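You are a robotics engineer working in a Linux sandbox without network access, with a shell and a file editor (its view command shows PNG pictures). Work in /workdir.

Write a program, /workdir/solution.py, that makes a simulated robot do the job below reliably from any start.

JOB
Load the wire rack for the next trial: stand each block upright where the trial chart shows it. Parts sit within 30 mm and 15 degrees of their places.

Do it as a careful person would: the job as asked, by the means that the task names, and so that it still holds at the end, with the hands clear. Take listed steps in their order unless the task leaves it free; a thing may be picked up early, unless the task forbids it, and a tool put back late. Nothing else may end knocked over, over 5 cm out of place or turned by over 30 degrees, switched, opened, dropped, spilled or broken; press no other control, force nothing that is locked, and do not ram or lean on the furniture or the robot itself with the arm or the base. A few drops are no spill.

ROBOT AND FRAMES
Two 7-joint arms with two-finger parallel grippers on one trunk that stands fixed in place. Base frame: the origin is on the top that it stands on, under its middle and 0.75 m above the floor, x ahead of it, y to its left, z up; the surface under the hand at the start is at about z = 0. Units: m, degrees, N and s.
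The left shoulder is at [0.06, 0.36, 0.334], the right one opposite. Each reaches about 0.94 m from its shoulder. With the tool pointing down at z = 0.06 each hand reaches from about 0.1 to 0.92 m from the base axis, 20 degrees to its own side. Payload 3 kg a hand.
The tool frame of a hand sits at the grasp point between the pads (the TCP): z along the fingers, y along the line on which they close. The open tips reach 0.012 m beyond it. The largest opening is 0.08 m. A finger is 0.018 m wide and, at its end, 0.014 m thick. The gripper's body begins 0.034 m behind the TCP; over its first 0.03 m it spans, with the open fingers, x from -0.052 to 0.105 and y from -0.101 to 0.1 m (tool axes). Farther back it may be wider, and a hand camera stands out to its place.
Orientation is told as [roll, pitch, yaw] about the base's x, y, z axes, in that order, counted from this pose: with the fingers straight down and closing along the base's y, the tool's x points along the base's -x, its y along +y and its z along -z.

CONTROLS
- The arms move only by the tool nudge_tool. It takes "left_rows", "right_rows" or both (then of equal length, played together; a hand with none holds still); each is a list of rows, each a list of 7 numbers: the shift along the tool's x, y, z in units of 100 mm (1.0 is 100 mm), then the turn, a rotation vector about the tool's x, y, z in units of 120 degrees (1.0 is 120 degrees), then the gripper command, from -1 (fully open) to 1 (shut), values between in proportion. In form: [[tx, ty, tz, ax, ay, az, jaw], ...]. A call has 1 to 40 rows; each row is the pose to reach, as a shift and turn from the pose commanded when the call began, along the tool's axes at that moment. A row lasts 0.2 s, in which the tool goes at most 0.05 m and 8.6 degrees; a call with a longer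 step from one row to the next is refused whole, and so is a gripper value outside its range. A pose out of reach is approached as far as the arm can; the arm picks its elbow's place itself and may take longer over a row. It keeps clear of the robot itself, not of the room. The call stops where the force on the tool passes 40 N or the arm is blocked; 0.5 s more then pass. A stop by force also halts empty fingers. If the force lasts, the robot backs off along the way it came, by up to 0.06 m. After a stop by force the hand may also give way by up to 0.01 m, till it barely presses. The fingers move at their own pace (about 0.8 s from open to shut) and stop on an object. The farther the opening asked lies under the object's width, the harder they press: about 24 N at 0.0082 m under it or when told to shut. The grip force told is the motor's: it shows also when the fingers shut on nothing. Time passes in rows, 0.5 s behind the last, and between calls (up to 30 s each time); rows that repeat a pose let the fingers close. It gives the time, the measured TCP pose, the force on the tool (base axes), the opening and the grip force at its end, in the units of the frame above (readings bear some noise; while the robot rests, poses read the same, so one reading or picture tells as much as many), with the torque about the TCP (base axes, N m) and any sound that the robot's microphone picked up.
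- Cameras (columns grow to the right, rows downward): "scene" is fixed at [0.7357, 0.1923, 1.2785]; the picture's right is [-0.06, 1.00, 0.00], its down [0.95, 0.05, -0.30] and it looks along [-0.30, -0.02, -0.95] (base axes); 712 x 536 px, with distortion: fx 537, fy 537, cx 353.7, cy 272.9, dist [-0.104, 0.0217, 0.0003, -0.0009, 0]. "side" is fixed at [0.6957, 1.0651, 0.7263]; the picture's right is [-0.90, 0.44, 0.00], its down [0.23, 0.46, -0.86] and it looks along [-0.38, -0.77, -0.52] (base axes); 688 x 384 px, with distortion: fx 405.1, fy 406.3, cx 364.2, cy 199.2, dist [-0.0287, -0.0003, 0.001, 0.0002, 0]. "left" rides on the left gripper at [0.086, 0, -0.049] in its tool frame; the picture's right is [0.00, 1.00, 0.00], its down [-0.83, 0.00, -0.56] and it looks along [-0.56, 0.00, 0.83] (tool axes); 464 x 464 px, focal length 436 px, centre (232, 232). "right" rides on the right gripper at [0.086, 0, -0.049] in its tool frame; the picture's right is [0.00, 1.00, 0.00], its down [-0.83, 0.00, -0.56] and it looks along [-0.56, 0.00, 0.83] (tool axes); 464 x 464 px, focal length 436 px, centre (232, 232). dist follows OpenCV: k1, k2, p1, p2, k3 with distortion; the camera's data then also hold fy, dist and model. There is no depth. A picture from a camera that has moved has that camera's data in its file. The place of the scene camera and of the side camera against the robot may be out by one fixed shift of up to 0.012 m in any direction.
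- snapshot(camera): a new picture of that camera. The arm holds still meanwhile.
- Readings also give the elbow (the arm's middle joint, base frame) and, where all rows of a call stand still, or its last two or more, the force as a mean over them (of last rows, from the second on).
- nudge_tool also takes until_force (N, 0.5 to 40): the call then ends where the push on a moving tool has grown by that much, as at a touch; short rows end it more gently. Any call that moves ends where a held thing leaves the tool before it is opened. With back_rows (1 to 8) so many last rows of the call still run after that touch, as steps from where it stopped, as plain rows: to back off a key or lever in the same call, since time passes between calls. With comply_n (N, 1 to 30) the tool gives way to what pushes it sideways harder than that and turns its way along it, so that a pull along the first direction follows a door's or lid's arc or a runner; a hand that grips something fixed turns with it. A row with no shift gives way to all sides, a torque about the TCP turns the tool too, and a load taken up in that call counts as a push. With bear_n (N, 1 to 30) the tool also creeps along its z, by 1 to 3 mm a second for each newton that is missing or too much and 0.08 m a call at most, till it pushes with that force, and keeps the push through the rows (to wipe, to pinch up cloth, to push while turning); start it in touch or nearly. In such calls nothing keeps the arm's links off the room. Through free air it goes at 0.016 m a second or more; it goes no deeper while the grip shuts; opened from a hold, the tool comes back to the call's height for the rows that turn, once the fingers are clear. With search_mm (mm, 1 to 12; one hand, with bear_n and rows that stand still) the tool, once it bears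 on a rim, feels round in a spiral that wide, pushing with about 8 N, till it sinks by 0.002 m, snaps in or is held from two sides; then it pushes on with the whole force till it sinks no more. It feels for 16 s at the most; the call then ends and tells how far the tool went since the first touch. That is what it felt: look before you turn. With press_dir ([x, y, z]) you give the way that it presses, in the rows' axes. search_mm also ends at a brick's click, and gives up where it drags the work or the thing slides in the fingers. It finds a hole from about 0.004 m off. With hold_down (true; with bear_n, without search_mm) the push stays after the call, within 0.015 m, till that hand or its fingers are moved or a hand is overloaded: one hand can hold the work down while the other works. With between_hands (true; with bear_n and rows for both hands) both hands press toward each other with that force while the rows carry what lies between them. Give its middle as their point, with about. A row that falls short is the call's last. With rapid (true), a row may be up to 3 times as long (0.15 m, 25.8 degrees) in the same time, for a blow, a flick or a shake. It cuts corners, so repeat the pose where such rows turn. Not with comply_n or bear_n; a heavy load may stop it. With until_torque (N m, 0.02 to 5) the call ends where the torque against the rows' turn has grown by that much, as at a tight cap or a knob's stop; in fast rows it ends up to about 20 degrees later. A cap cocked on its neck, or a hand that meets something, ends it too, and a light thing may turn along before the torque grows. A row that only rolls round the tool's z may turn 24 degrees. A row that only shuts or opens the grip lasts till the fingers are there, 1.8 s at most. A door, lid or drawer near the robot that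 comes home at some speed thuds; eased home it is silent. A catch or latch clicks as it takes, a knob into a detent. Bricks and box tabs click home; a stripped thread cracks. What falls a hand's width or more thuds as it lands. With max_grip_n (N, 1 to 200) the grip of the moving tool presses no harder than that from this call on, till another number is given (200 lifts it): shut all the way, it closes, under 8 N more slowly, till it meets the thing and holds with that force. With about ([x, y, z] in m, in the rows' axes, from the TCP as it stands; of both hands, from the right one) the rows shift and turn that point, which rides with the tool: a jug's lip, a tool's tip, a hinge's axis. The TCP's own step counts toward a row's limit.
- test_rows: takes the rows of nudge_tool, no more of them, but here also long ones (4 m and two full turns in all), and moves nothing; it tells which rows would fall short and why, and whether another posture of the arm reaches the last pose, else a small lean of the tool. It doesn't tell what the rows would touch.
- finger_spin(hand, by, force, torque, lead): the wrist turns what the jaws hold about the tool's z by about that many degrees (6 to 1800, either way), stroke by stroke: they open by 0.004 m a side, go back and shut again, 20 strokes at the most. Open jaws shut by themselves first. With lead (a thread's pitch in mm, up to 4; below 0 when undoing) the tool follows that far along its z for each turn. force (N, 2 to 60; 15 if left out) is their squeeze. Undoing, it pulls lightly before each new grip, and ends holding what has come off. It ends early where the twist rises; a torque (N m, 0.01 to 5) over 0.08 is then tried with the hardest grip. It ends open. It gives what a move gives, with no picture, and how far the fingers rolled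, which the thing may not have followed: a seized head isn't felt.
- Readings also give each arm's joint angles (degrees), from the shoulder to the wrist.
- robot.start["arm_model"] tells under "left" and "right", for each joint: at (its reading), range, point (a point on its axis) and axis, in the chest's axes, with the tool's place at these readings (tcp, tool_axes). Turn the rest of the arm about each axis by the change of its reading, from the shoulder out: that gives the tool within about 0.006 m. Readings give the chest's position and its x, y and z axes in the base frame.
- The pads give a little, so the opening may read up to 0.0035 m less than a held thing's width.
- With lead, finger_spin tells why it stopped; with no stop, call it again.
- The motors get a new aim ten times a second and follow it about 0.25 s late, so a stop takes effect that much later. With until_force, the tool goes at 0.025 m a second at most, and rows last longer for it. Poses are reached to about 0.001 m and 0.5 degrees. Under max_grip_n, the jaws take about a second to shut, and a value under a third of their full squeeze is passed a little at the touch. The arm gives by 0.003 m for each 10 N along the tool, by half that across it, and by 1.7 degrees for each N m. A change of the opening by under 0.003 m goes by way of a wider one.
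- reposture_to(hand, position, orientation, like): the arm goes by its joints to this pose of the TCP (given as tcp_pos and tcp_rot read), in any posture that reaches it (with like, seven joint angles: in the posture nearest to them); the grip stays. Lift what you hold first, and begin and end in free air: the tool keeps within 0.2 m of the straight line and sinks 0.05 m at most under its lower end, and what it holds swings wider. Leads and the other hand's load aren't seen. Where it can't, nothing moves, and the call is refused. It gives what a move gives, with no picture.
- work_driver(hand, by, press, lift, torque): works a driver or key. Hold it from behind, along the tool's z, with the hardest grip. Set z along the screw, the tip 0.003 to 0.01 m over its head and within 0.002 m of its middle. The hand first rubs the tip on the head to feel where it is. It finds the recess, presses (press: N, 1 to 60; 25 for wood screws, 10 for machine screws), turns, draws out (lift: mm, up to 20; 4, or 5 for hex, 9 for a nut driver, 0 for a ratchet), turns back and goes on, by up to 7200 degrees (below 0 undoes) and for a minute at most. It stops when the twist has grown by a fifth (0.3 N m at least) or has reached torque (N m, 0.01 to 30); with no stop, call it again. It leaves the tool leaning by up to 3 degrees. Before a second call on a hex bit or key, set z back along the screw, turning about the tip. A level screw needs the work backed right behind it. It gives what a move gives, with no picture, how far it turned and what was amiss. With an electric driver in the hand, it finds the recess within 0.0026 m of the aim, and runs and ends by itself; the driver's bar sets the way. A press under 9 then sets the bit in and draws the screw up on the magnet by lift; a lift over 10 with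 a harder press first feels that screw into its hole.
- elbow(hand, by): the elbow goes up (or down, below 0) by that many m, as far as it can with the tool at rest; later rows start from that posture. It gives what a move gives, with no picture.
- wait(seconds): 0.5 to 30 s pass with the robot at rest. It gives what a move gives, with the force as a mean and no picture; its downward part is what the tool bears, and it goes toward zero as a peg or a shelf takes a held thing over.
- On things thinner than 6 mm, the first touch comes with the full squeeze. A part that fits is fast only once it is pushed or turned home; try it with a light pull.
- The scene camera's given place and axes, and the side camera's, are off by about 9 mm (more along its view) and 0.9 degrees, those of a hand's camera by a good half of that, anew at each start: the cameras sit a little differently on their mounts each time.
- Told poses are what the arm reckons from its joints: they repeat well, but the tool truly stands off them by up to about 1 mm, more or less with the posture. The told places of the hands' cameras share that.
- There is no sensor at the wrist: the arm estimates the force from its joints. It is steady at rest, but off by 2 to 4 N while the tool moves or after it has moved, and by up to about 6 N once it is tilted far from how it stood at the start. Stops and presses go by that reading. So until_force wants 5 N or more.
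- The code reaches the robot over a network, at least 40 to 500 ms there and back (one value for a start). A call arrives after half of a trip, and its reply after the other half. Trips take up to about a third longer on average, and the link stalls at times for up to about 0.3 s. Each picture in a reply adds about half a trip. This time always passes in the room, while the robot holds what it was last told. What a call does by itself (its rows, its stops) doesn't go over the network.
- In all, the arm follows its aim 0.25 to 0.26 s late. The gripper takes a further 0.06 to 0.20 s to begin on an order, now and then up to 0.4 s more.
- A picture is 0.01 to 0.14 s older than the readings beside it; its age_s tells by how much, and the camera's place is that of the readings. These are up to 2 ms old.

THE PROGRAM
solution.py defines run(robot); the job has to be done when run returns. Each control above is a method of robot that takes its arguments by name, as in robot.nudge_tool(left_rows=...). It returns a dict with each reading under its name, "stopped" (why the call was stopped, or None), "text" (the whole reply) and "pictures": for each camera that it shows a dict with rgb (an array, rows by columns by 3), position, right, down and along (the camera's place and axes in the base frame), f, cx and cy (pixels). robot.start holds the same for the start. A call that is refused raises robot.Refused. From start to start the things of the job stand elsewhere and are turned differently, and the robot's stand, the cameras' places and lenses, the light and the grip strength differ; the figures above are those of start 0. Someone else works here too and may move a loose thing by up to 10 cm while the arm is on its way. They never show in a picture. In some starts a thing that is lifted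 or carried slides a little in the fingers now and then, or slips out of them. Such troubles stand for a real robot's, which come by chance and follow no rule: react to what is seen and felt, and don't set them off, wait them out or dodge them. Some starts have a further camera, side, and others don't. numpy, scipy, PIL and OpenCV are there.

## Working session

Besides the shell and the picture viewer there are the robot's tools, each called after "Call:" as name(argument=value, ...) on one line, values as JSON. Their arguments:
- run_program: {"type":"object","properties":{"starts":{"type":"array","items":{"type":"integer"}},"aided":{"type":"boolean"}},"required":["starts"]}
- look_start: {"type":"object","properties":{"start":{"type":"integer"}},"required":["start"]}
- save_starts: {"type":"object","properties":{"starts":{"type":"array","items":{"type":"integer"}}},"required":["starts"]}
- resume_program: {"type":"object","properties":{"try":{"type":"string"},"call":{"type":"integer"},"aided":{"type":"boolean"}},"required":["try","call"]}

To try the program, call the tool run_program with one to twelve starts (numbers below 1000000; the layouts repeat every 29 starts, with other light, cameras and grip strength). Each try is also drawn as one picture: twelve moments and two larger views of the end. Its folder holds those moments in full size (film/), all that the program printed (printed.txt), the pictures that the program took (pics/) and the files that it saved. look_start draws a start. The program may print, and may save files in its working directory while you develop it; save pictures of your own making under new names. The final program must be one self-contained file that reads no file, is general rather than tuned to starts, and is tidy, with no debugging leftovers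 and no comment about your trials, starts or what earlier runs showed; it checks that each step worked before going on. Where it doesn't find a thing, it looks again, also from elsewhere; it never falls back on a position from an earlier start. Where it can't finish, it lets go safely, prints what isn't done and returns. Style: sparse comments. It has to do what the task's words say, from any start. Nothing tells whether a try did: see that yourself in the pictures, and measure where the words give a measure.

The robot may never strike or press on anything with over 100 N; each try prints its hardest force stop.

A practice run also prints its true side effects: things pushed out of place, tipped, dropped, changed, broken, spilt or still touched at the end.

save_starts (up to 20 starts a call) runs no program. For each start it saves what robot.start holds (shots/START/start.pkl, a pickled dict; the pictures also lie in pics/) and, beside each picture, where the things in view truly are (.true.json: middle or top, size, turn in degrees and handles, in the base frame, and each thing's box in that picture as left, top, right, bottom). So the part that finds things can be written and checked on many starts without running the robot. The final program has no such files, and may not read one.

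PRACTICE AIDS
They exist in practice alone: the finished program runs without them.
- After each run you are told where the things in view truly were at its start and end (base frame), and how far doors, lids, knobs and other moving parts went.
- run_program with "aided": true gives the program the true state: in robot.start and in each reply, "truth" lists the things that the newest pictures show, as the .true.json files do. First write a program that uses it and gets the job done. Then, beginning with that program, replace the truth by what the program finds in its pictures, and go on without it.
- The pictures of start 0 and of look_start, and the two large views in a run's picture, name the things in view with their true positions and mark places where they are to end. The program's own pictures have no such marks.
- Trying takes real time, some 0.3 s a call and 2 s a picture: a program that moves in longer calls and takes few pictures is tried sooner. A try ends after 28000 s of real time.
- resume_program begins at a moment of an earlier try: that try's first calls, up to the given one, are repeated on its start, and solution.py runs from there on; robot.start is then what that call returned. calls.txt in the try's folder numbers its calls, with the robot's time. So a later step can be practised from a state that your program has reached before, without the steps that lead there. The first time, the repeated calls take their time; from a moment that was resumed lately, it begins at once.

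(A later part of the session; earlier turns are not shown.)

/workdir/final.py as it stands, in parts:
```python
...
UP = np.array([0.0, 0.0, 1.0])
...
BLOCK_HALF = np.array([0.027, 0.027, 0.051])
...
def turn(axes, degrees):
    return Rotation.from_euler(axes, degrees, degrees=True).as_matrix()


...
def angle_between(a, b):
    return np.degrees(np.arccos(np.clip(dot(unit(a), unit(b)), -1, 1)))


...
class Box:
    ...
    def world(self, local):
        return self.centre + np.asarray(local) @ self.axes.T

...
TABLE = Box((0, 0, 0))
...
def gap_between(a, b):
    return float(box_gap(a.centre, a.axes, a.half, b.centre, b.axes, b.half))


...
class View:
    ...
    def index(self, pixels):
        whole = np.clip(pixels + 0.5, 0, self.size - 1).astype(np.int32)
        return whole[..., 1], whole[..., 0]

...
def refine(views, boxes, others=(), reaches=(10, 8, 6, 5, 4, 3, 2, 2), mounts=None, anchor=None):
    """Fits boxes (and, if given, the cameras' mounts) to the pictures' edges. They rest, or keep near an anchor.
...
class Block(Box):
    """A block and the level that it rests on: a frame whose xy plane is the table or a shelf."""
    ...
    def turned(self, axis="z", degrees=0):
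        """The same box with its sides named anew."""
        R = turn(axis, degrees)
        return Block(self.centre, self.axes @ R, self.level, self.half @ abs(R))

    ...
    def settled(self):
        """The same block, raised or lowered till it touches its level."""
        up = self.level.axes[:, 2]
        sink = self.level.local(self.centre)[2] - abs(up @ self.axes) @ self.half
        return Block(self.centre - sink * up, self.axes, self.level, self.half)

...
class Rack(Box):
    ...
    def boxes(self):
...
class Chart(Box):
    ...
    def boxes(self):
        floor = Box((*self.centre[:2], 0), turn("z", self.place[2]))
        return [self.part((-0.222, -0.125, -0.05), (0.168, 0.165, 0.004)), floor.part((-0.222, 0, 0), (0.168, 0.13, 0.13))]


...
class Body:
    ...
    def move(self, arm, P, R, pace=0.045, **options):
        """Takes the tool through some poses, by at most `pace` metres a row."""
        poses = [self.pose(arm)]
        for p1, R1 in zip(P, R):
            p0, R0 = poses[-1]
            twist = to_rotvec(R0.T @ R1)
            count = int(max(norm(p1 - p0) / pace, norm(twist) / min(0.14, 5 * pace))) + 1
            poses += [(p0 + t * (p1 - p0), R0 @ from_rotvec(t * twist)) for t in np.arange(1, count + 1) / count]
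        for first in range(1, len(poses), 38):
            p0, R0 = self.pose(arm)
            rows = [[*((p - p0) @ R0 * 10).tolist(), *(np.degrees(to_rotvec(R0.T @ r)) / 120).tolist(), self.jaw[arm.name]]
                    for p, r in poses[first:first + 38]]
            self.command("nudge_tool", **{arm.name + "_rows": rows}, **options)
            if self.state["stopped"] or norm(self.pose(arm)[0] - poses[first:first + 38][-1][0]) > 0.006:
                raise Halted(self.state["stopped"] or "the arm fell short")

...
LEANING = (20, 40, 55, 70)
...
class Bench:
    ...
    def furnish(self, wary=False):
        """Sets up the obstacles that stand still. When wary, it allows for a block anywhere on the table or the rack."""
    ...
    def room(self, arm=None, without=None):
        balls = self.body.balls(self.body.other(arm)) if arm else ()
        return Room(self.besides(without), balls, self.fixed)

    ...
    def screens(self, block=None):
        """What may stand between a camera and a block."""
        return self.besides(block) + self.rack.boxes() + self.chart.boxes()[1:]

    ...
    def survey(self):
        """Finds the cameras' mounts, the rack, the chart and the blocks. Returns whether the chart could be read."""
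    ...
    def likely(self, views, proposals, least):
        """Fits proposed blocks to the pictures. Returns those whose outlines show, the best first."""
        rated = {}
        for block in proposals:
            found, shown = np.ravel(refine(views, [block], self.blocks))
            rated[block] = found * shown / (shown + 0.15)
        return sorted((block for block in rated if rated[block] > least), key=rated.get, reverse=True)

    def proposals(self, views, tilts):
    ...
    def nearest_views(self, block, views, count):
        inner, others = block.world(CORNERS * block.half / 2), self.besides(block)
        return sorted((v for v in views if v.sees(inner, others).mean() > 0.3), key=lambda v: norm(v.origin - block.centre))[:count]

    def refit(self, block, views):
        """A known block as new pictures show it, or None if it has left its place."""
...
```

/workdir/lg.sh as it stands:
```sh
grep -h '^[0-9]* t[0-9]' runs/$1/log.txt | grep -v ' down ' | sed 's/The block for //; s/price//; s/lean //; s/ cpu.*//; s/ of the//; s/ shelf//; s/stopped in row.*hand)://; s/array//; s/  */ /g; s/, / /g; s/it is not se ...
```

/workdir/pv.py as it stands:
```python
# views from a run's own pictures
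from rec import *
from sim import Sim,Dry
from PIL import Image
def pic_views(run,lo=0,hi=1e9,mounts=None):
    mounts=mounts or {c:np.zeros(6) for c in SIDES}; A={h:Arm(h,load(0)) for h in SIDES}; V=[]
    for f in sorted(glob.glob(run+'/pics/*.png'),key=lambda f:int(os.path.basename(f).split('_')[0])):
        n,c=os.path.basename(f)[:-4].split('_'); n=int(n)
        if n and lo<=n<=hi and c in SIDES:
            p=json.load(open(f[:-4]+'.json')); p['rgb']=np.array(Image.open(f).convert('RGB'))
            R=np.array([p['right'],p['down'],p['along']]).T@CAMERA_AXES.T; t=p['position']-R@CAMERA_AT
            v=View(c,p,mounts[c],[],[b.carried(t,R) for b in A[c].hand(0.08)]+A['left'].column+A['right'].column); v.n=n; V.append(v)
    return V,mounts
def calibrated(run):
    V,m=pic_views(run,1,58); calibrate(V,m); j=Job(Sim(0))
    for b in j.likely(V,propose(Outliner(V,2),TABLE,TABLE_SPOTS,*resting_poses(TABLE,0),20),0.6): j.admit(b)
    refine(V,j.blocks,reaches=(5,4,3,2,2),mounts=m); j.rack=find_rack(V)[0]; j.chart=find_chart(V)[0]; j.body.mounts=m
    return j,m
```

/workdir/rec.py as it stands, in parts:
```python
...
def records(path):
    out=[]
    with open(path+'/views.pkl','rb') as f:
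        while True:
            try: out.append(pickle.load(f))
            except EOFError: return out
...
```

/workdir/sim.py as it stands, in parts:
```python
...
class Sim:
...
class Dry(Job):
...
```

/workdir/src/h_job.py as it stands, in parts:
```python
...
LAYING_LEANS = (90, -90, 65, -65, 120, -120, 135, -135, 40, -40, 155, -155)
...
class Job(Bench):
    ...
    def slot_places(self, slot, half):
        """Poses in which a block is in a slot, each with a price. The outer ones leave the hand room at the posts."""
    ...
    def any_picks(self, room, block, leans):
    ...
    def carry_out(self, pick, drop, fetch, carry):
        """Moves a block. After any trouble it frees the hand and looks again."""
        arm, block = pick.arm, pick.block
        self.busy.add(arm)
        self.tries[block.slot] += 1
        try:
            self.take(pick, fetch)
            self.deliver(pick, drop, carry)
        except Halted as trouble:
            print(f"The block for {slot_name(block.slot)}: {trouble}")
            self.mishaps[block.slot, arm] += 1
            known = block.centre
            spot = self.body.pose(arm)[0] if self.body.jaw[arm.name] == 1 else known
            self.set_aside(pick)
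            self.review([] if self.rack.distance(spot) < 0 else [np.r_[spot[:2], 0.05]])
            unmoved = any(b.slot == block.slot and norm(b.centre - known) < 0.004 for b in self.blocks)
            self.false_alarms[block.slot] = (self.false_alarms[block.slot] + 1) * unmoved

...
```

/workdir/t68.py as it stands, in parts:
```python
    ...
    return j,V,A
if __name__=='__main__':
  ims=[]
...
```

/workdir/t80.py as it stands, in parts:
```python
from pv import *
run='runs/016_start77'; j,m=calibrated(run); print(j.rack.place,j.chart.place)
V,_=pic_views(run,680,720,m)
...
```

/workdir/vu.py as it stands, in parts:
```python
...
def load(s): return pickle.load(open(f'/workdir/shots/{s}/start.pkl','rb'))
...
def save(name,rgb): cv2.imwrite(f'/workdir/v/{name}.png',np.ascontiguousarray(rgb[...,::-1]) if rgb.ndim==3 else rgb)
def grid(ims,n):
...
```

View /workdir/v/a.png

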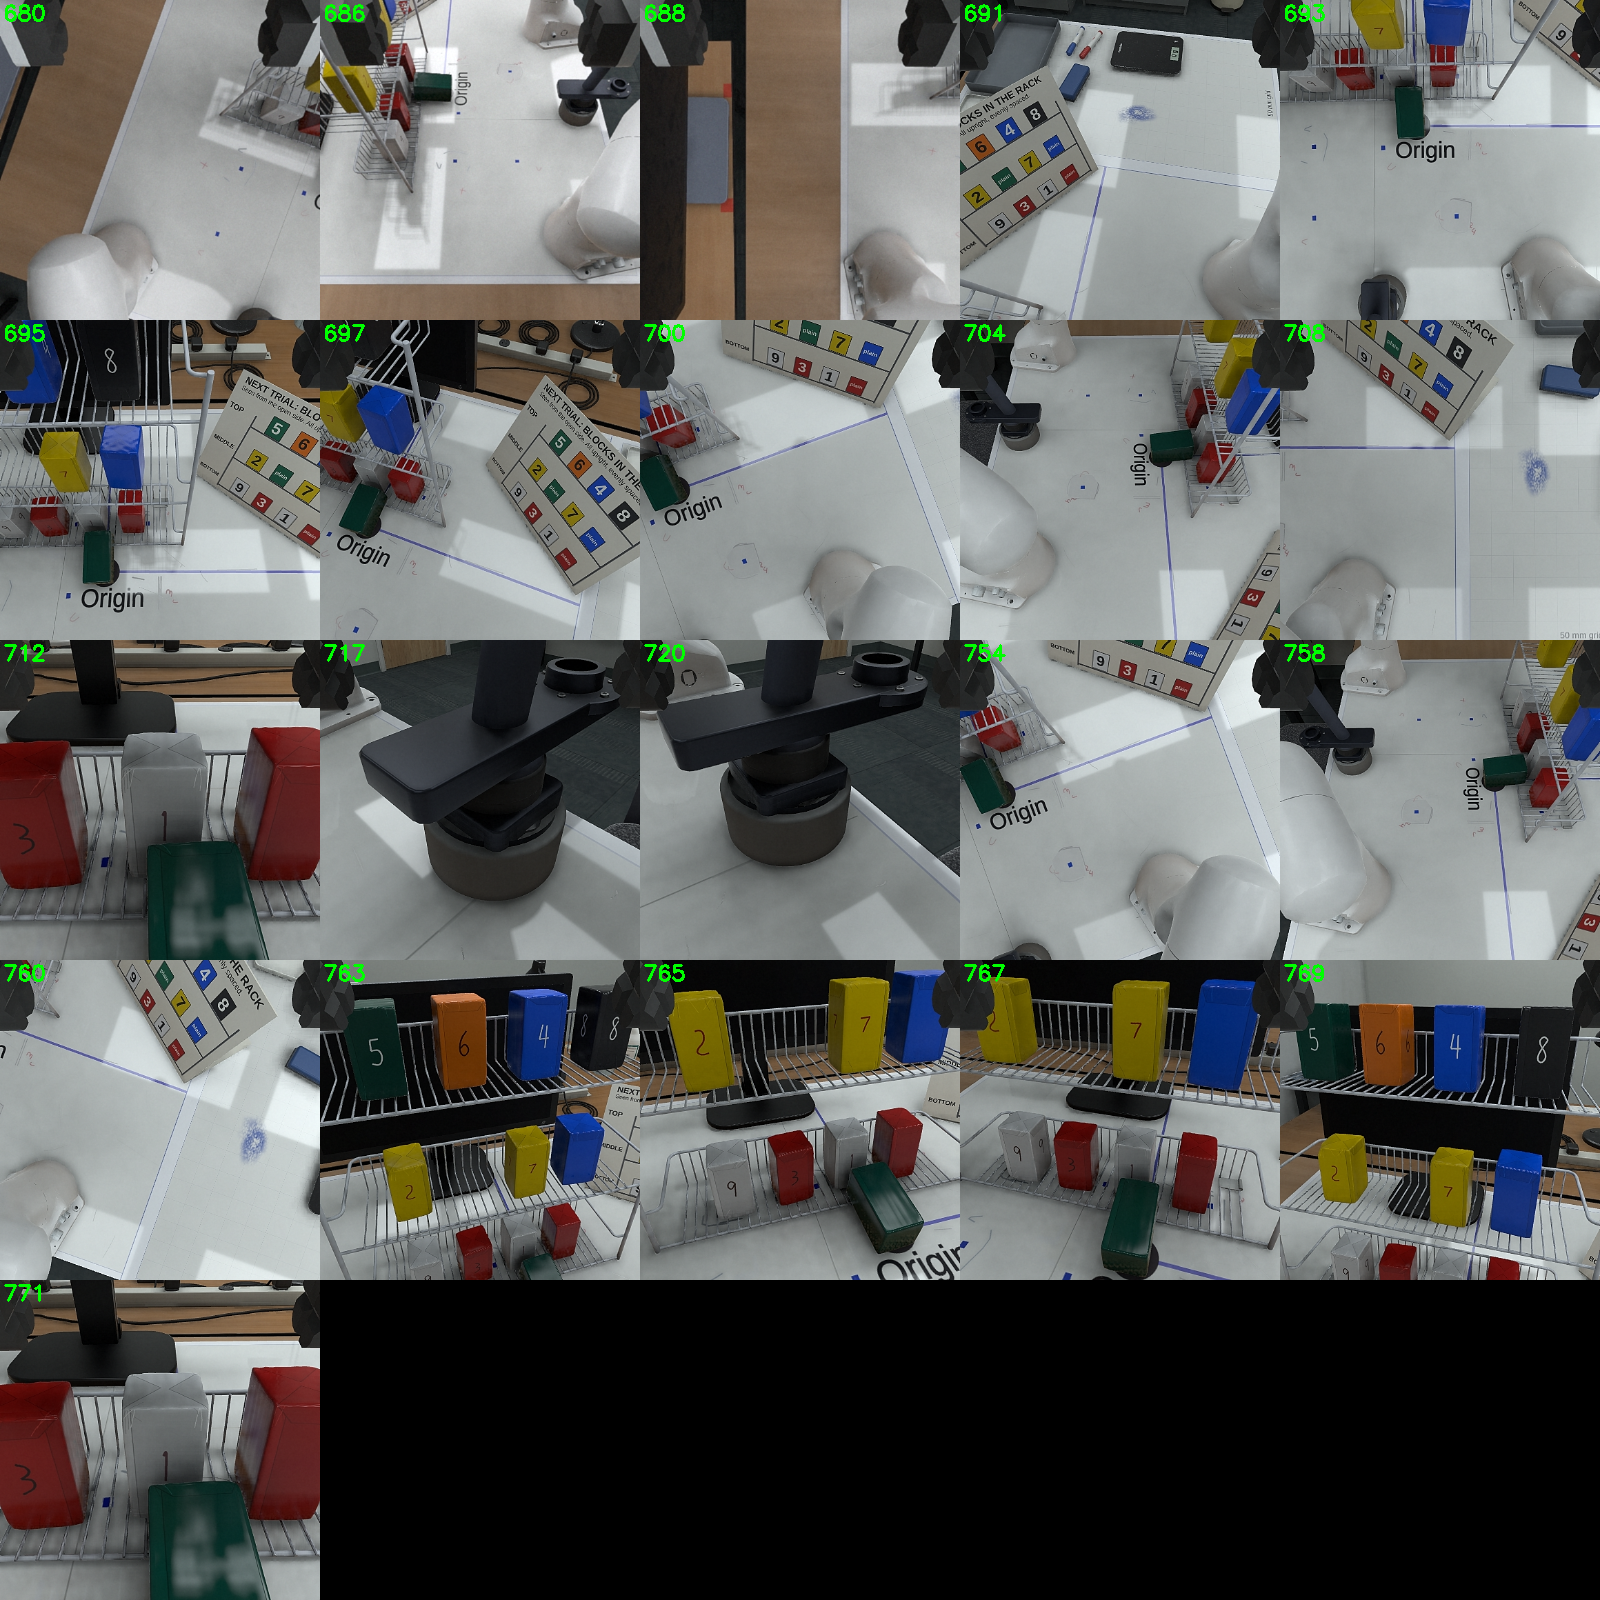

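```bash
cd /workdir; export OMP_NUM_THREADS=1; cat > t81.py <<'E'
from pv import *
m,rp,cp=pickle.load(open('t80.pkl','rb')); run='runs/016_start77'
j=Job(Sim(0)); j.body.mounts=m; j.rack=Rack(*rp); j.chart=Chart(*cp); j.furnish()
T=[(.534,.15,.469,-89),(.535,.052,.469,1),(.534,-.048,.469,91),(.537,-.149,.469,0),(.521,.143,.261,-84),None,(.513,-.045,.264,-89),(.522,-.14,.265,-4),(.497,.139,.058,91),(.499,.048,.056,96),(.509,-.045,.057,-89),(.508,-.136,.058,180)]
for i,t in enumerate(T):
    if t: lv=j.rack.shelves[i//4]; b=Block(t[:3],lv.axes@turn('z',t[3]),lv); b.slot=i; j.blocks.append(b)
V,_=pic_views(run,652,708,m); print([v.n for v in V])
w=j.blocks[9]; print('refit',j.refit(w,V) is not None,refine(j.nearest_views(w,V,4),[w.turned()],j.screens(w),(8,6,5,4),anchor=w))
for tilts in ((0,90),LEANING):
    P=list(j.proposals(V,tilts)); c0=[p.centre.copy() for p in P]; L=j.likely(V,P,0.3)
    for b in L:
        f,s=np.ravel(refine(V,[b.turned()],j.blocks,(2,)))
        print(tilts,c0[P.index(b)].round(3),b.centre.round(3),round(angle_between(b.axes[:,2],UP)),b.half.round(3),f'{f:.2f} {s:.2f}',round(min(gap_between(b,o) for o in j.blocks+j.rack.boxes()),4))
E
python t81.py
```

```text
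[652, 654, 656, 658, 660, 662, 664, 667, 669, 671, 673, 680, 686, 688, 691, 693, 695, 697, 700, 704, 708]
refit False (array([0.6695]), array([2.52]))
(0, 90) [ 0.484 -0.054  0.471] [ 0.485 -0.055  0.472] 4 [0.028 0.027 0.052] 0.71 1.99 -0.0109
(0, 90) [ 0.406 -0.063  0.027] [ 0.41  -0.065  0.032] 89 [0.03  0.027 0.054] 0.62 13.91 -0.0084
(0, 90) [0.091 0.357 0.027] [0.088 0.357 0.027] 90 [0.027 0.027 0.051] 0.64 0.85 0.3125
(0, 90) [ 0.091 -0.35   0.027] [ 0.085 -0.35   0.027] 90 [0.027 0.027 0.051] 0.68 0.57 0.3135
(0, 90) [ 0.577 -0.108  0.441] [ 0.579 -0.108  0.441] 94 [0.027 0.027 0.051] 0.64 1.06 -0.0402
(0, 90) [0.014 0.399 0.027] [0.017 0.398 0.027] 90 [0.027 0.027 0.051] 0.68 0.53 0.3776
(0, 90) [ 0.563 -0.088  0.235] [ 0.564 -0.083  0.235] 90 [0.027 0.027 0.051] 0.59 0.92 -0.0127
(0, 90) [ 0.    -0.014  0.027] [-0.003 -0.014  0.027] 90 [0.027 0.027 0.05 ] 0.54 3.90 0.3928
(0, 90) [0.52  0.207 0.445] [0.516 0.209 0.447] 86 [0.028 0.027 0.051] 0.55 1.58 -0.0086
(0, 90) [0.547 0.137 0.031] [0.547 0.132 0.031] 90 [0.027 0.027 0.052] 0.51 4.77 -0.012
(0, 90) [0.482 0.156 0.471] [0.487 0.156 0.472] 4 [0.027 0.027 0.052] 0.49 2.18 -0.0149
(0, 90) [0.    0.021 0.027] [-0.003  0.019  0.026] 90 [0.026 0.027 0.051] 0.49 4.03 0.3928
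(0, 90) [ 0.452 -0.139  0.062] [ 0.451 -0.137  0.061] 4 [0.028 0.027 0.05 ] 0.48 13.35 -0.0003
(0, 90) [0.112 0.364 0.051] [0.112 0.366 0.051] 0 [0.027 0.027 0.051] 0.49 2.08 0.2983
(0, 90) [ 0.523 -0.203  0.445] [ 0.523 -0.204  0.445] 94 [0.027 0.027 0.051] 0.46 1.52 -0.0088
(0, 90) [ 0.112 -0.364  0.051] [ 0.109 -0.362  0.051] 0 [0.027 0.027 0.051] 0.49 1.79 0.3069
(0, 90) [ 0.465 -0.139  0.266] [ 0.466 -0.138  0.266] 4 [0.028 0.028 0.051] 0.45 6.74 -0.0019
(0, 90) [0.468 0.141 0.266] [0.467 0.14  0.266] 4 [0.027 0.026 0.051] 0.46 6.02 -0.0003
(0, 90) [ 0.495 -0.209  0.034] [ 0.496 -0.207  0.034] 94 [0.027 0.028 0.052] 0.43 9.83 -0.0021
(0, 90) [ 0.49  -0.154  0.471] [ 0.494 -0.154  0.471] 4 [0.027 0.027 0.052] 0.47 2.08 -0.0175
(0, 90) [ 0.563 -0.038  0.235] [ 0.565 -0.037  0.234] 90 [0.026 0.027 0.05 ] 0.42 3.86 -0.0156
(0, 90) [0.469 0.191 0.06 ] [0.471 0.189 0.06 ] 4 [0.027 0.027 0.051] 0.42 8.06 -0.0049
(0, 90) [ 0.483 -0.539  0.051] [ 0.48  -0.539  0.051] 0 [0.029 0.027 0.051] 0.40 5.27 0.2464
(0, 90) [ 0.491 -0.194  0.264] [ 0.489 -0.192  0.264] 4 [0.027 0.026 0.05 ] 0.39 5.49 -0.0018
(0, 90) [ 0.637 -0.329  0.051] [ 0.64  -0.331  0.052] 0 [0.028 0.028 0.052] 0.39 6.61 0.0721
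(0, 90) [ 0.546 -0.462  0.051] [ 0.544 -0.461  0.051] 0 [0.029 0.026 0.051] 0.40 6.49 0.171
(0, 90) [ 0.472 -0.194  0.06 ] [ 0.473 -0.192  0.059] 4 [0.026 0.026 0.05 ] 0.40 10.26 0.0001
(0, 90) [ 0.021 -0.399  0.027] [ 0.03  -0.397  0.027] 90 [0.027 0.027 0.051] 0.49 0.47 0.3786
(0, 90) [0.    0.42  0.051] [0.    0.422 0.051] 0 [0.027 0.027 0.051] 0.46 0.66 0.4045
(0, 90) [ 0.549 -0.203  0.236] [ 0.548 -0.199  0.236] 94 [0.027 0.028 0.051] 0.33 4.79 -0.0192
(0, 90) [0.548 0.052 0.031] [0.55  0.052 0.031] 90 [0.027 0.027 0.051] 0.35 3.89 -0.012
(20, 40, 55, 70) [0.45  0.041 0.068] [0.456 0.043 0.066] 15 [0.027 0.027 0.051] 0.59 10.84 -0.028
(20, 40, 55, 70) [ 0.564 -0.043  0.26 ] [ 0.56  -0.048  0.263] 51 [0.027 0.027 0.05 ] 0.58 2.67 -0.0413
(20, 40, 55, 70) [ 0.456 -0.054  0.067] [ 0.457 -0.055  0.065] 46 [0.026 0.027 0.049] 0.54 9.23 -0.0305
(20, 40, 55, 70) [ 0.565 -0.078  0.265] [ 0.569 -0.079  0.263] 39 [0.027 0.027 0.05 ] 0.54 3.05 -0.0409
(20, 40, 55, 70) [ 0.5   -0.209  0.471] [ 0.496 -0.207  0.473] 58 [0.027 0.027 0.051] 0.57 1.20 -0.0158
(20, 40, 55, 70) [ 0.554 -0.088  0.252] [ 0.552 -0.091  0.252] 68 [0.027 0.027 0.051] 0.51 2.00 -0.0309
(20, 40, 55, 70) [ 0.457 -0.134  0.062] [ 0.463 -0.135  0.062] 56 [0.027 0.027 0.05 ] 0.48 8.36 -0.0375
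(20, 40, 55, 70) [ 0.495 -0.209  0.476] [ 0.495 -0.21   0.477] 48 [0.027 0.027 0.051] 0.54 1.09 -0.0145
(20, 40, 55, 70) [ 0.091 -0.35   0.043] [ 0.092 -0.342  0.04 ] 80 [0.027 0.027 0.051] 0.59 0.96 0.3017
(20, 40, 55, 70) [ 0.567 -0.448  0.057] [ 0.566 -0.448  0.058] 16 [0.027 0.029 0.051] 0.48 6.18 0.1574
(20, 40, 55, 70) [ 0.45  -0.064  0.053] [ 0.449 -0.064  0.053] 62 [0.024 0.027 0.049] 0.47 10.14 -0.0215
(20, 40, 55, 70) [ 0.509 -0.209  0.461] [ 0.508 -0.206  0.467] 69 [0.027 0.027 0.051] 0.49 1.15 -0.0155
(20, 40, 55, 70) [ 0.574 -0.193  0.457] [ 0.574 -0.192  0.457] 65 [0.027 0.027 0.051] 0.36 0.74 -0.0398
(20, 40, 55, 70) [0.468 0.146 0.272] [0.47  0.145 0.271] 14 [0.028 0.028 0.05 ] 0.45 7.17 -0.0187
(20, 40, 55, 70) [ 0.49  -0.149  0.476] [ 0.495 -0.149  0.475] 48 [0.027 0.027 0.051] 0.44 1.96 -0.0438
(20, 40, 55, 70) [ 0.48  -0.159  0.478] [ 0.48  -0.158  0.479] 15 [0.027 0.028 0.051] 0.47 1.98 -0.0127
(20, 40, 55, 70) [ 0.465 -0.049  0.272] [ 0.467 -0.052  0.271] 15 [0.027 0.026 0.05 ] 0.44 8.32 -0.0226
(20, 40, 55, 70) [ 0.468 -0.204  0.067] [ 0.468 -0.204  0.067] 22 [0.027 0.026 0.05 ] 0.40 10.81 -0.0119
(20, 40, 55, 70) [ 0.476 -0.129  0.271] [ 0.477 -0.132  0.272] 38 [0.028 0.026 0.052] 0.42 6.08 -0.04
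(20, 40, 55, 70) [ 0.455 -0.553  0.043] [ 0.456 -0.554  0.046] 71 [0.027 0.027 0.051] 0.41 4.81 0.2408
(20, 40, 55, 70) [ 0.462 -0.169  0.066] [ 0.464 -0.168  0.065] 42 [0.027 0.027 0.05 ] 0.40 10.33 -0.0101
(20, 40, 55, 70) [ 0.481 -0.199  0.051] [ 0.485 -0.201  0.048] 75 [0.025 0.026 0.051] 0.39 8.33 -0.0057
(20, 40, 55, 70) [ 0.5   -0.204  0.255] [ 0.498 -0.203  0.258] 72 [0.026 0.027 0.052] 0.38 5.04 -0.0052
(20, 40, 55, 70) [0.477 0.161 0.478] [0.48  0.163 0.478] 14 [0.027 0.027 0.051] 0.43 1.90 -0.0137
(20, 40, 55, 70) [0.489 0.066 0.265] [0.491 0.067 0.261] 63 [0.026 0.028 0.051] 0.36 7.79 -0.0004
(20, 40, 55, 70) [ 0.014 -0.378  0.056] [ 0.002 -0.359  0.057] 58 [0.027 0.027 0.051] 0.48 0.32 0.385
(20, 40, 55, 70) [0.487 0.151 0.471] [0.49  0.152 0.474] 53 [0.027 0.027 0.051] 0.37 1.87 -0.0437
(20, 40, 55, 70) [ 0.616 -0.399  0.057] [ 0.617 -0.398  0.057] 12 [0.027 0.027 0.051] 0.34 5.79 0.1112
(20, 40, 55, 70) [ 0.467 -0.194  0.061] [ 0.467 -0.193  0.063] 52 [0.027 0.028 0.05 ] 0.31 8.82 -0.0001
```

```bash
cd /workdir; export OMP_NUM_THREADS=1; cat > t82.py <<'E'
from t43 import *
import re
for run in sorted(glob.glob('runs/01[345]*')+glob.glob('runs/009*')):
    if not os.path.exists(run+'/log.txt'): continue
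    L=open(run+'/log.txt').read().split('\n'); A=None; s=int(run.split('start')[1])
    for i,l in enumerate(L):
        if ('left the' in l or 'slid' in l or 'in its way' in l) and '!!' not in l or '!!' in l and ('slid' in l or 'way' in l):
            print(run[5:],l[:170])
            A=A or records(run); n=int(l.split()[0])
            rv=[x for x in L[i:] if 'review [' in x][:1]; nx=[x for x in L[i:] if ' == ' in x][:1]
            print('     ',rv and rv[0][:70],nx and nx[0][:90])
E
python t82.py | cut -c1-200 | sed 's/stopped in row//; s/nudge_tool//; s/The block for//; s/array//' | head -120
```

```text
013_start13 270 t599   !!  place 3 of the bottom shelf: no way found
      284 t629 review [([0.3267, 0.053 , 0.05  ])] 299 t651 == 7l lean 61 price 0 from [0.472 0.028 0.269] cpu 117
013_start44 153  ['back_out', 'move', 'command'] {}  21 (left hand): the held thing left the tool; the commanded pose is now the measured one
      156 t407 review [([0.3384, 0.4759, 0.05  ])] 182 t476 == 1r lean 25 staging price 0 from [0.243 0.352 0.051] cpu 95
013_start44 194  ['travel', 'move', 'command'] {}  11 (right hand): the held thing left the tool; the commanded pose is now the measured one
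      195 t507 review [([0.2889, 0.2429, 0.05  ])] 223 t571 == 2r lean 25 price 0 from [0.512 0.146 0.468] cpu 111
013_start44 285  ['travel', 'move', 'command'] {}  10 (left hand): the held thing left the tool; the commanded pose is now the measured one
      286 t716 review [([0.382 , 0.2554, 0.05  ])] 303 t741 == 3l lean 25 price 0 from [0.5   0.521 0.051] cpu 149
013_start44 314  ['back_out', 'move', 'command'] {}  11 (left hand): the held thing left the tool; the commanded pose is now the measured one
      317 t785 review [([0.5315, 0.6256, 0.05  ])] 336 t826 == 3l lean 25 price 0 from [0.503 0.543 0.051] cpu 162
013_start44 465  ['travel', 'move', 'command'] {}  9 (right hand): the held thing left the tool; the commanded pose is now the measured one
      466 t1181 review [([ 0.28  , -0.0909,  0.05  ])] 488 t1240 == 11r lean 57 staging price 0 from [0.344 0.126 0.026] cpu 220
013_start44 542  ['travel', 'move', 'command'] {}  12 (left hand): the held thing left the tool; the commanded pose is now the measured one
      543 t1380 review [([0.3652, 0.2352, 0.05  ])] 607 t1532 == 4l lean 0 staging price 0 from [ 0.292 -0.061  0.05 ] cpu 290
013_start44 618  ['travel', 'move', 'command'] {}  6 (left hand): the held thing left the tool; the commanded pose is now the measured one
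      619 t1570 review [([ 0.2462, -0.0164,  0.05  ])] 638 t1610 == 2l lean 0 price 0 from [0.508 0.147 0.466] cpu 304
013_start61 426  ['back_out', 'move', 'command'] {}  13 (left hand): the held thing left the tool; the commanded pose is now the measured one
      429 t1071 review [([0.421 , 0.3512, 0.05  ])] 448 t1112 == 2l lean 0 price 0.5 from [ 0.504 -0.055  0.469] cpu 149
014_start44 192  ['back_out', 'move', 'command'] {}  21 (left hand): the held thing left the tool; the commanded pose is now the measured one
      194 t501 review [([0.337 , 0.4766, 0.05  ])] 214 t577 == 11r lean 0 staging price 0 from [0.338 0.192 0.052] cpu 141
014_start44 292 t796   !!  place 4 of the bottom shelf: something is in its way
      297 t810 review [([0.3702, 0.133 , 0.05  ])] 323 t888 == 11l lean 90 staging price 0 from [0.283 0.114 0.025] cpu 185
014_start44 296  ['travel', 'move', 'command'] {}  7 (right hand): the held thing left the tool; the commanded pose is now the measured one
      297 t810 review [([0.3702, 0.133 , 0.05  ])] 323 t888 == 11l lean 90 staging price 0 from [0.283 0.114 0.025] cpu 185
014_start44 334  ['back_out', 'move', 'command'] {}  16 (left hand): the held thing left the tool; the commanded pose is now the measured one
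      336 t915 review [([0.2866, 0.1044, 0.05  ])] 356 t973 == 11l lean 61 price 0 from [0.281 0.117 0.025] cpu 206
014_start44 566  ['travel', 'move', 'command'] {}  2 (left hand): the held thing left the tool; the commanded pose is now the measured one
      567 t1601 review [([0.2844, 0.0615, 0.05  ])] 691 t1969 == 1r lean 155 staging price 0 from [0.147 0.052 0.027] cpu 523
014_start44 1112  ['back_out', 'move', 'command'] {}  14 (left hand): the held thing left the tool; the commanded pose is now the measured one
      1114 t3163 review [([0.4978, 0.6194, 0.05  ])] 1138 t3234 == 3l lean 61 price 0 from [0.502 0.641 0.027] cpu 950
014_start62 110 t264   !!  place 4 of the middle shelf: no way found
      110 t264 review [] 122 t288 == 7r lean 57 price 1 from [0.52  0.349 0.266] cpu 78
014_start62 207 t490   !!  place 3 of the bottom shelf: no way found
      216 t525 review [([0.2888, 0.0508, 0.05  ])] 237 t577 == 0l lean 0 price 0 from [ 0.136 -0.069  0.05 ] cpu 122
014_start64 178 t446   !!  place 1 of the middle shelf: something is in its way
      198 t502 review [([0.3492, 0.0988, 0.05  ])] 215 t534 == 4r lean 57 price 0 from [ 0.172 -0.16   0.028] cpu 102
014_start64 228  ['lower', 'move', 'command'] {'until_force': 10}  1 (right hand): the held thing left the tool; the commanded pose is now the measured one
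      230 t565 review [([ 0.3496, -0.0142,  0.05  ])] 248 t619 == 1l lean 0 staging price 0 from [0.358 0.025 0.051] cpu 130
014_start64 312  ['back_out', 'move', 'command'] {}  16 (left hand): the held thing left the tool; the commanded pose is now the measured one
      314 t803 review [([0.3443, 0.123 , 0.05  ])] 334 t842 == 4l lean 90 staging price 0 from [0.344 0.211 0.028] cpu 191
014_start64 361  ['back_out', 'move', 'command'] {}  9 (left hand): the held thing left the tool; the commanded pose is now the measured one
      363 t903 review [([0.4323, 0.4875, 0.05  ])] 385 t946 == 4l lean 61 price 0 from [0.415 0.498 0.028] cpu 210
014_start64 417  ['travel', 'move', 'command'] {}  10 (left hand): the held thing left the tool; the commanded pose is now the measured one
      418 t1018 review [([0.3712, 0.3125, 0.05  ])] 440 t1073 == 5r lean 57 price 0 from [0.211 0.291 0.029] cpu 227
014_start65 212  ['back_out', 'move', 'command'] {}  16 (right hand): the held thing left the tool; the commanded pose is now the measured one
      214 t507 review [([0.3381, 0.0722, 0.05  ])] 320 t788 == 7r lean 90 staging price 0 from [0.391 0.306 0.029] cpu 728
014_start65 396  ['travel', 'move', 'command'] {}  38 (right hand): the held thing left the tool; the commanded pose is now the measured one
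      397 t962 review [([ 0.3563, -0.0355,  0.05  ])] 520 t1302 == 10r lean 90 staging price 0 from [0.33  0.261 0.026] cpu 1020
014_start65 870 t2237   !!  place 3 of the top shelf: something is in its way
      896 t2302 review [([ 0.4513, -0.0613,  0.05  ])] 1007 t2573 == 6l lean 57 price 0 from [0.263 0.002 0.052] cpu 1951
014_start65 1019  ['back_out', 'move', 'command'] {}  9 (left hand): the held thing left the tool; the commanded pose is now the measured one
      1021 t2616 review [([0.2844, 0.0823, 0.05  ])] 1138 t2898 == 6r lean 57 price 0 from [0.266 0.013 0.052] cpu 2261
014_start65 1373  ['travel', 'move', 'command'] {}  11 (right hand): the held thing left the tool; the commanded pose is now the measured one
      1374 t3518 review [([ 0.2905, -0.5999,  0.05  ])] []
014_start67 432 t1138   !!  place 1 of the bottom shelf: no way found
      441 t1157 review [([ 0.3849, -0.4158,  0.05  ])] 467 t1215 == 8r lean 53 price 0 from [ 0.372 -0.364  0.05 ] cpu 327
014_start68 1608 t4009   !!  place 1 of the top shelf: something is in its way
      1618 t4033 review [([0.5557, 0.3067, 0.05  ])] 1638 t4082 == 0l lean 0 price 0 from [ 0.289 -0.273  0.051] cpu 888
014_start68 1654 t4116   !!  place 1 of the top shelf: something is in its way
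      1664 t4139 review [([0.4812, 0.3121, 0.05  ])] 1684 t4189 == 0l lean 0 price 0 from [ 0.273 -0.28   0.051] cpu 908
014_start68 1702 t4225   !!  place 1 of the top shelf: something is in its way
      1713 t4252 review [([0.508 , 0.3586, 0.05  ])] 1732 t4304 == 0l lean 25 price 0 from [ 0.282 -0.296  0.051] cpu 930
015_start65 190  ['lower', 'move', 'command'] {'until_force': 10}  3 (left hand): the held thing left the tool; the commanded pose is now the measured one
      192 t472 review [([0.3576, 0.0871, 0.05  ])] 246 t598 == 6r lean 70 staging price 0 from [0.309 0.077 0.026] cpu 136
015_start65 312  ['deliver', 'move', 'command'] {}  8 (left hand): the held thing left the tool; the commanded pose is now the measured one
      314 t790 review [([0.3493, 0.0432, 0.05  ])] 382 t957 == 8l lean 120 staging price 0 from [0.398 0.147 0.027] cpu 187
015_start69 307 t746   !!  place 4 of the bottom shelf: no way found
      316 t799 review [([0.361 , 0.6117, 0.05  ])] 340 t847 == 9l lean 57 price 0 from [0.393 0.74  0.049] cpu 191
015_start75 286  ['deliver', 'move', 'command'] {}  7 (left hand): the held thing left the tool; the commanded pose is now the measured one
      288 t685 review [([0.3769, 0.7679, 0.05  ])] 354 t839 == 8l lean 57 staging price 0 from [0.279 0.817 0.027] cpu 155
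015_start76 261 t736   !!  place 2 of the middle shelf: it has slid in the fingers
      270 t757 review [([0.3256, 0.4719, 0.05  ])] 292 t817 == 5l lean 57 price 0 from [0.316 0.559 0.053] cpu 156
015_start76 301  ['back_out', 'move', 'command'] {}  9 (left hand): the held thing left the tool; the commanded pose is now the measured one
      303 t846 review [([0.2891, 0.5705, 0.05  ])] 373 t1017 == 5l lean 57 price 0 from [0.303 0.575 0.053] cpu 185
015_start76 453  ['back_out', 'move', 'command'] {}  9 (left hand): the held thing left the tool; the commanded pose is now the measured one
      455 t1295 review [([0.4718, 0.5869, 0.05  ])] 516 t1467 == 10r lean 0 staging price 0 from [0.303 0.288 0.049] cpu 276
015_start76 536 t1516   !!  place 3 of the bottom shelf: it has slid in the fingers
      541 t1527 review [([0.2723, 0.2033, 0.05  ])] 615 t1709 == 8r lean 53 price 0 from [0.185 0.213 0.05 ] cpu 308
015_start76 539  ['deliver', 'move', 'command'] {}  7 (right hand): the held thing left the tool; the commanded pose is now the measured one
      541 t1527 review [([0.2723, 0.2033, 0.05  ])] 615 t1709 == 8r lean 53 price 0 from [0.185 0.213 0.05 ] cpu 308
```

```bash
cd /workdir; export OMP_NUM_THREADS=1; cat > t83.py <<'E'
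from pv import *
def full(y0,skip,s=20):
    j=Dry(Sim(s)); j.n=s; j.survey(); j.rack=Rack(0.523,y0,0.7); j.chart=Chart(0.57,y0-0.502,-123); j.furnish(); j.blocks=[]
    for i in range(12):
        if i not in skip: b=j.slot_places(i,BLOCK_HALF)[0][0]; b.slot=i; j.blocks.append(b)
    return j
def lying(j,x,y,yaw,slot,level=TABLE):
    b=Block(level.world((x,y,0)),level.axes@turn('yz',(90,yaw)),level).settled(); b.slot=slot; j.blocks.append(b); return b
if __name__=='__main__':
    j=full(0.001,[10]); b=lying(j,0.011,-0.212,-9,10); room=j.room(without=b)
    for yaw in (-9,81):
        b.axes=turn('yz',(90,yaw)); t=time.time(); P=j.any_picks(room,b,LAYING_LEANS); print(yaw,[(p.arm.name,round(angle_between(p.load.axes[:,2],-UP)),p.face,p.price,len(p.goal.q)) for p in P],time.time()-t)
    V,m=pic_views('runs/016_start78',589,660); save('a',grid([cv2.putText(cv2.resize(v.rgb,(320,320))[::-1,::-1].copy(),str(v.n),(3,20),0,0.7,(0,255,0),2) for v in V],5))
E
python t83.py
```

```text
-9 [] 0.6454722881317139
81 [('left', 65, 0, 1.5, 2)] 0.853809118270874
```

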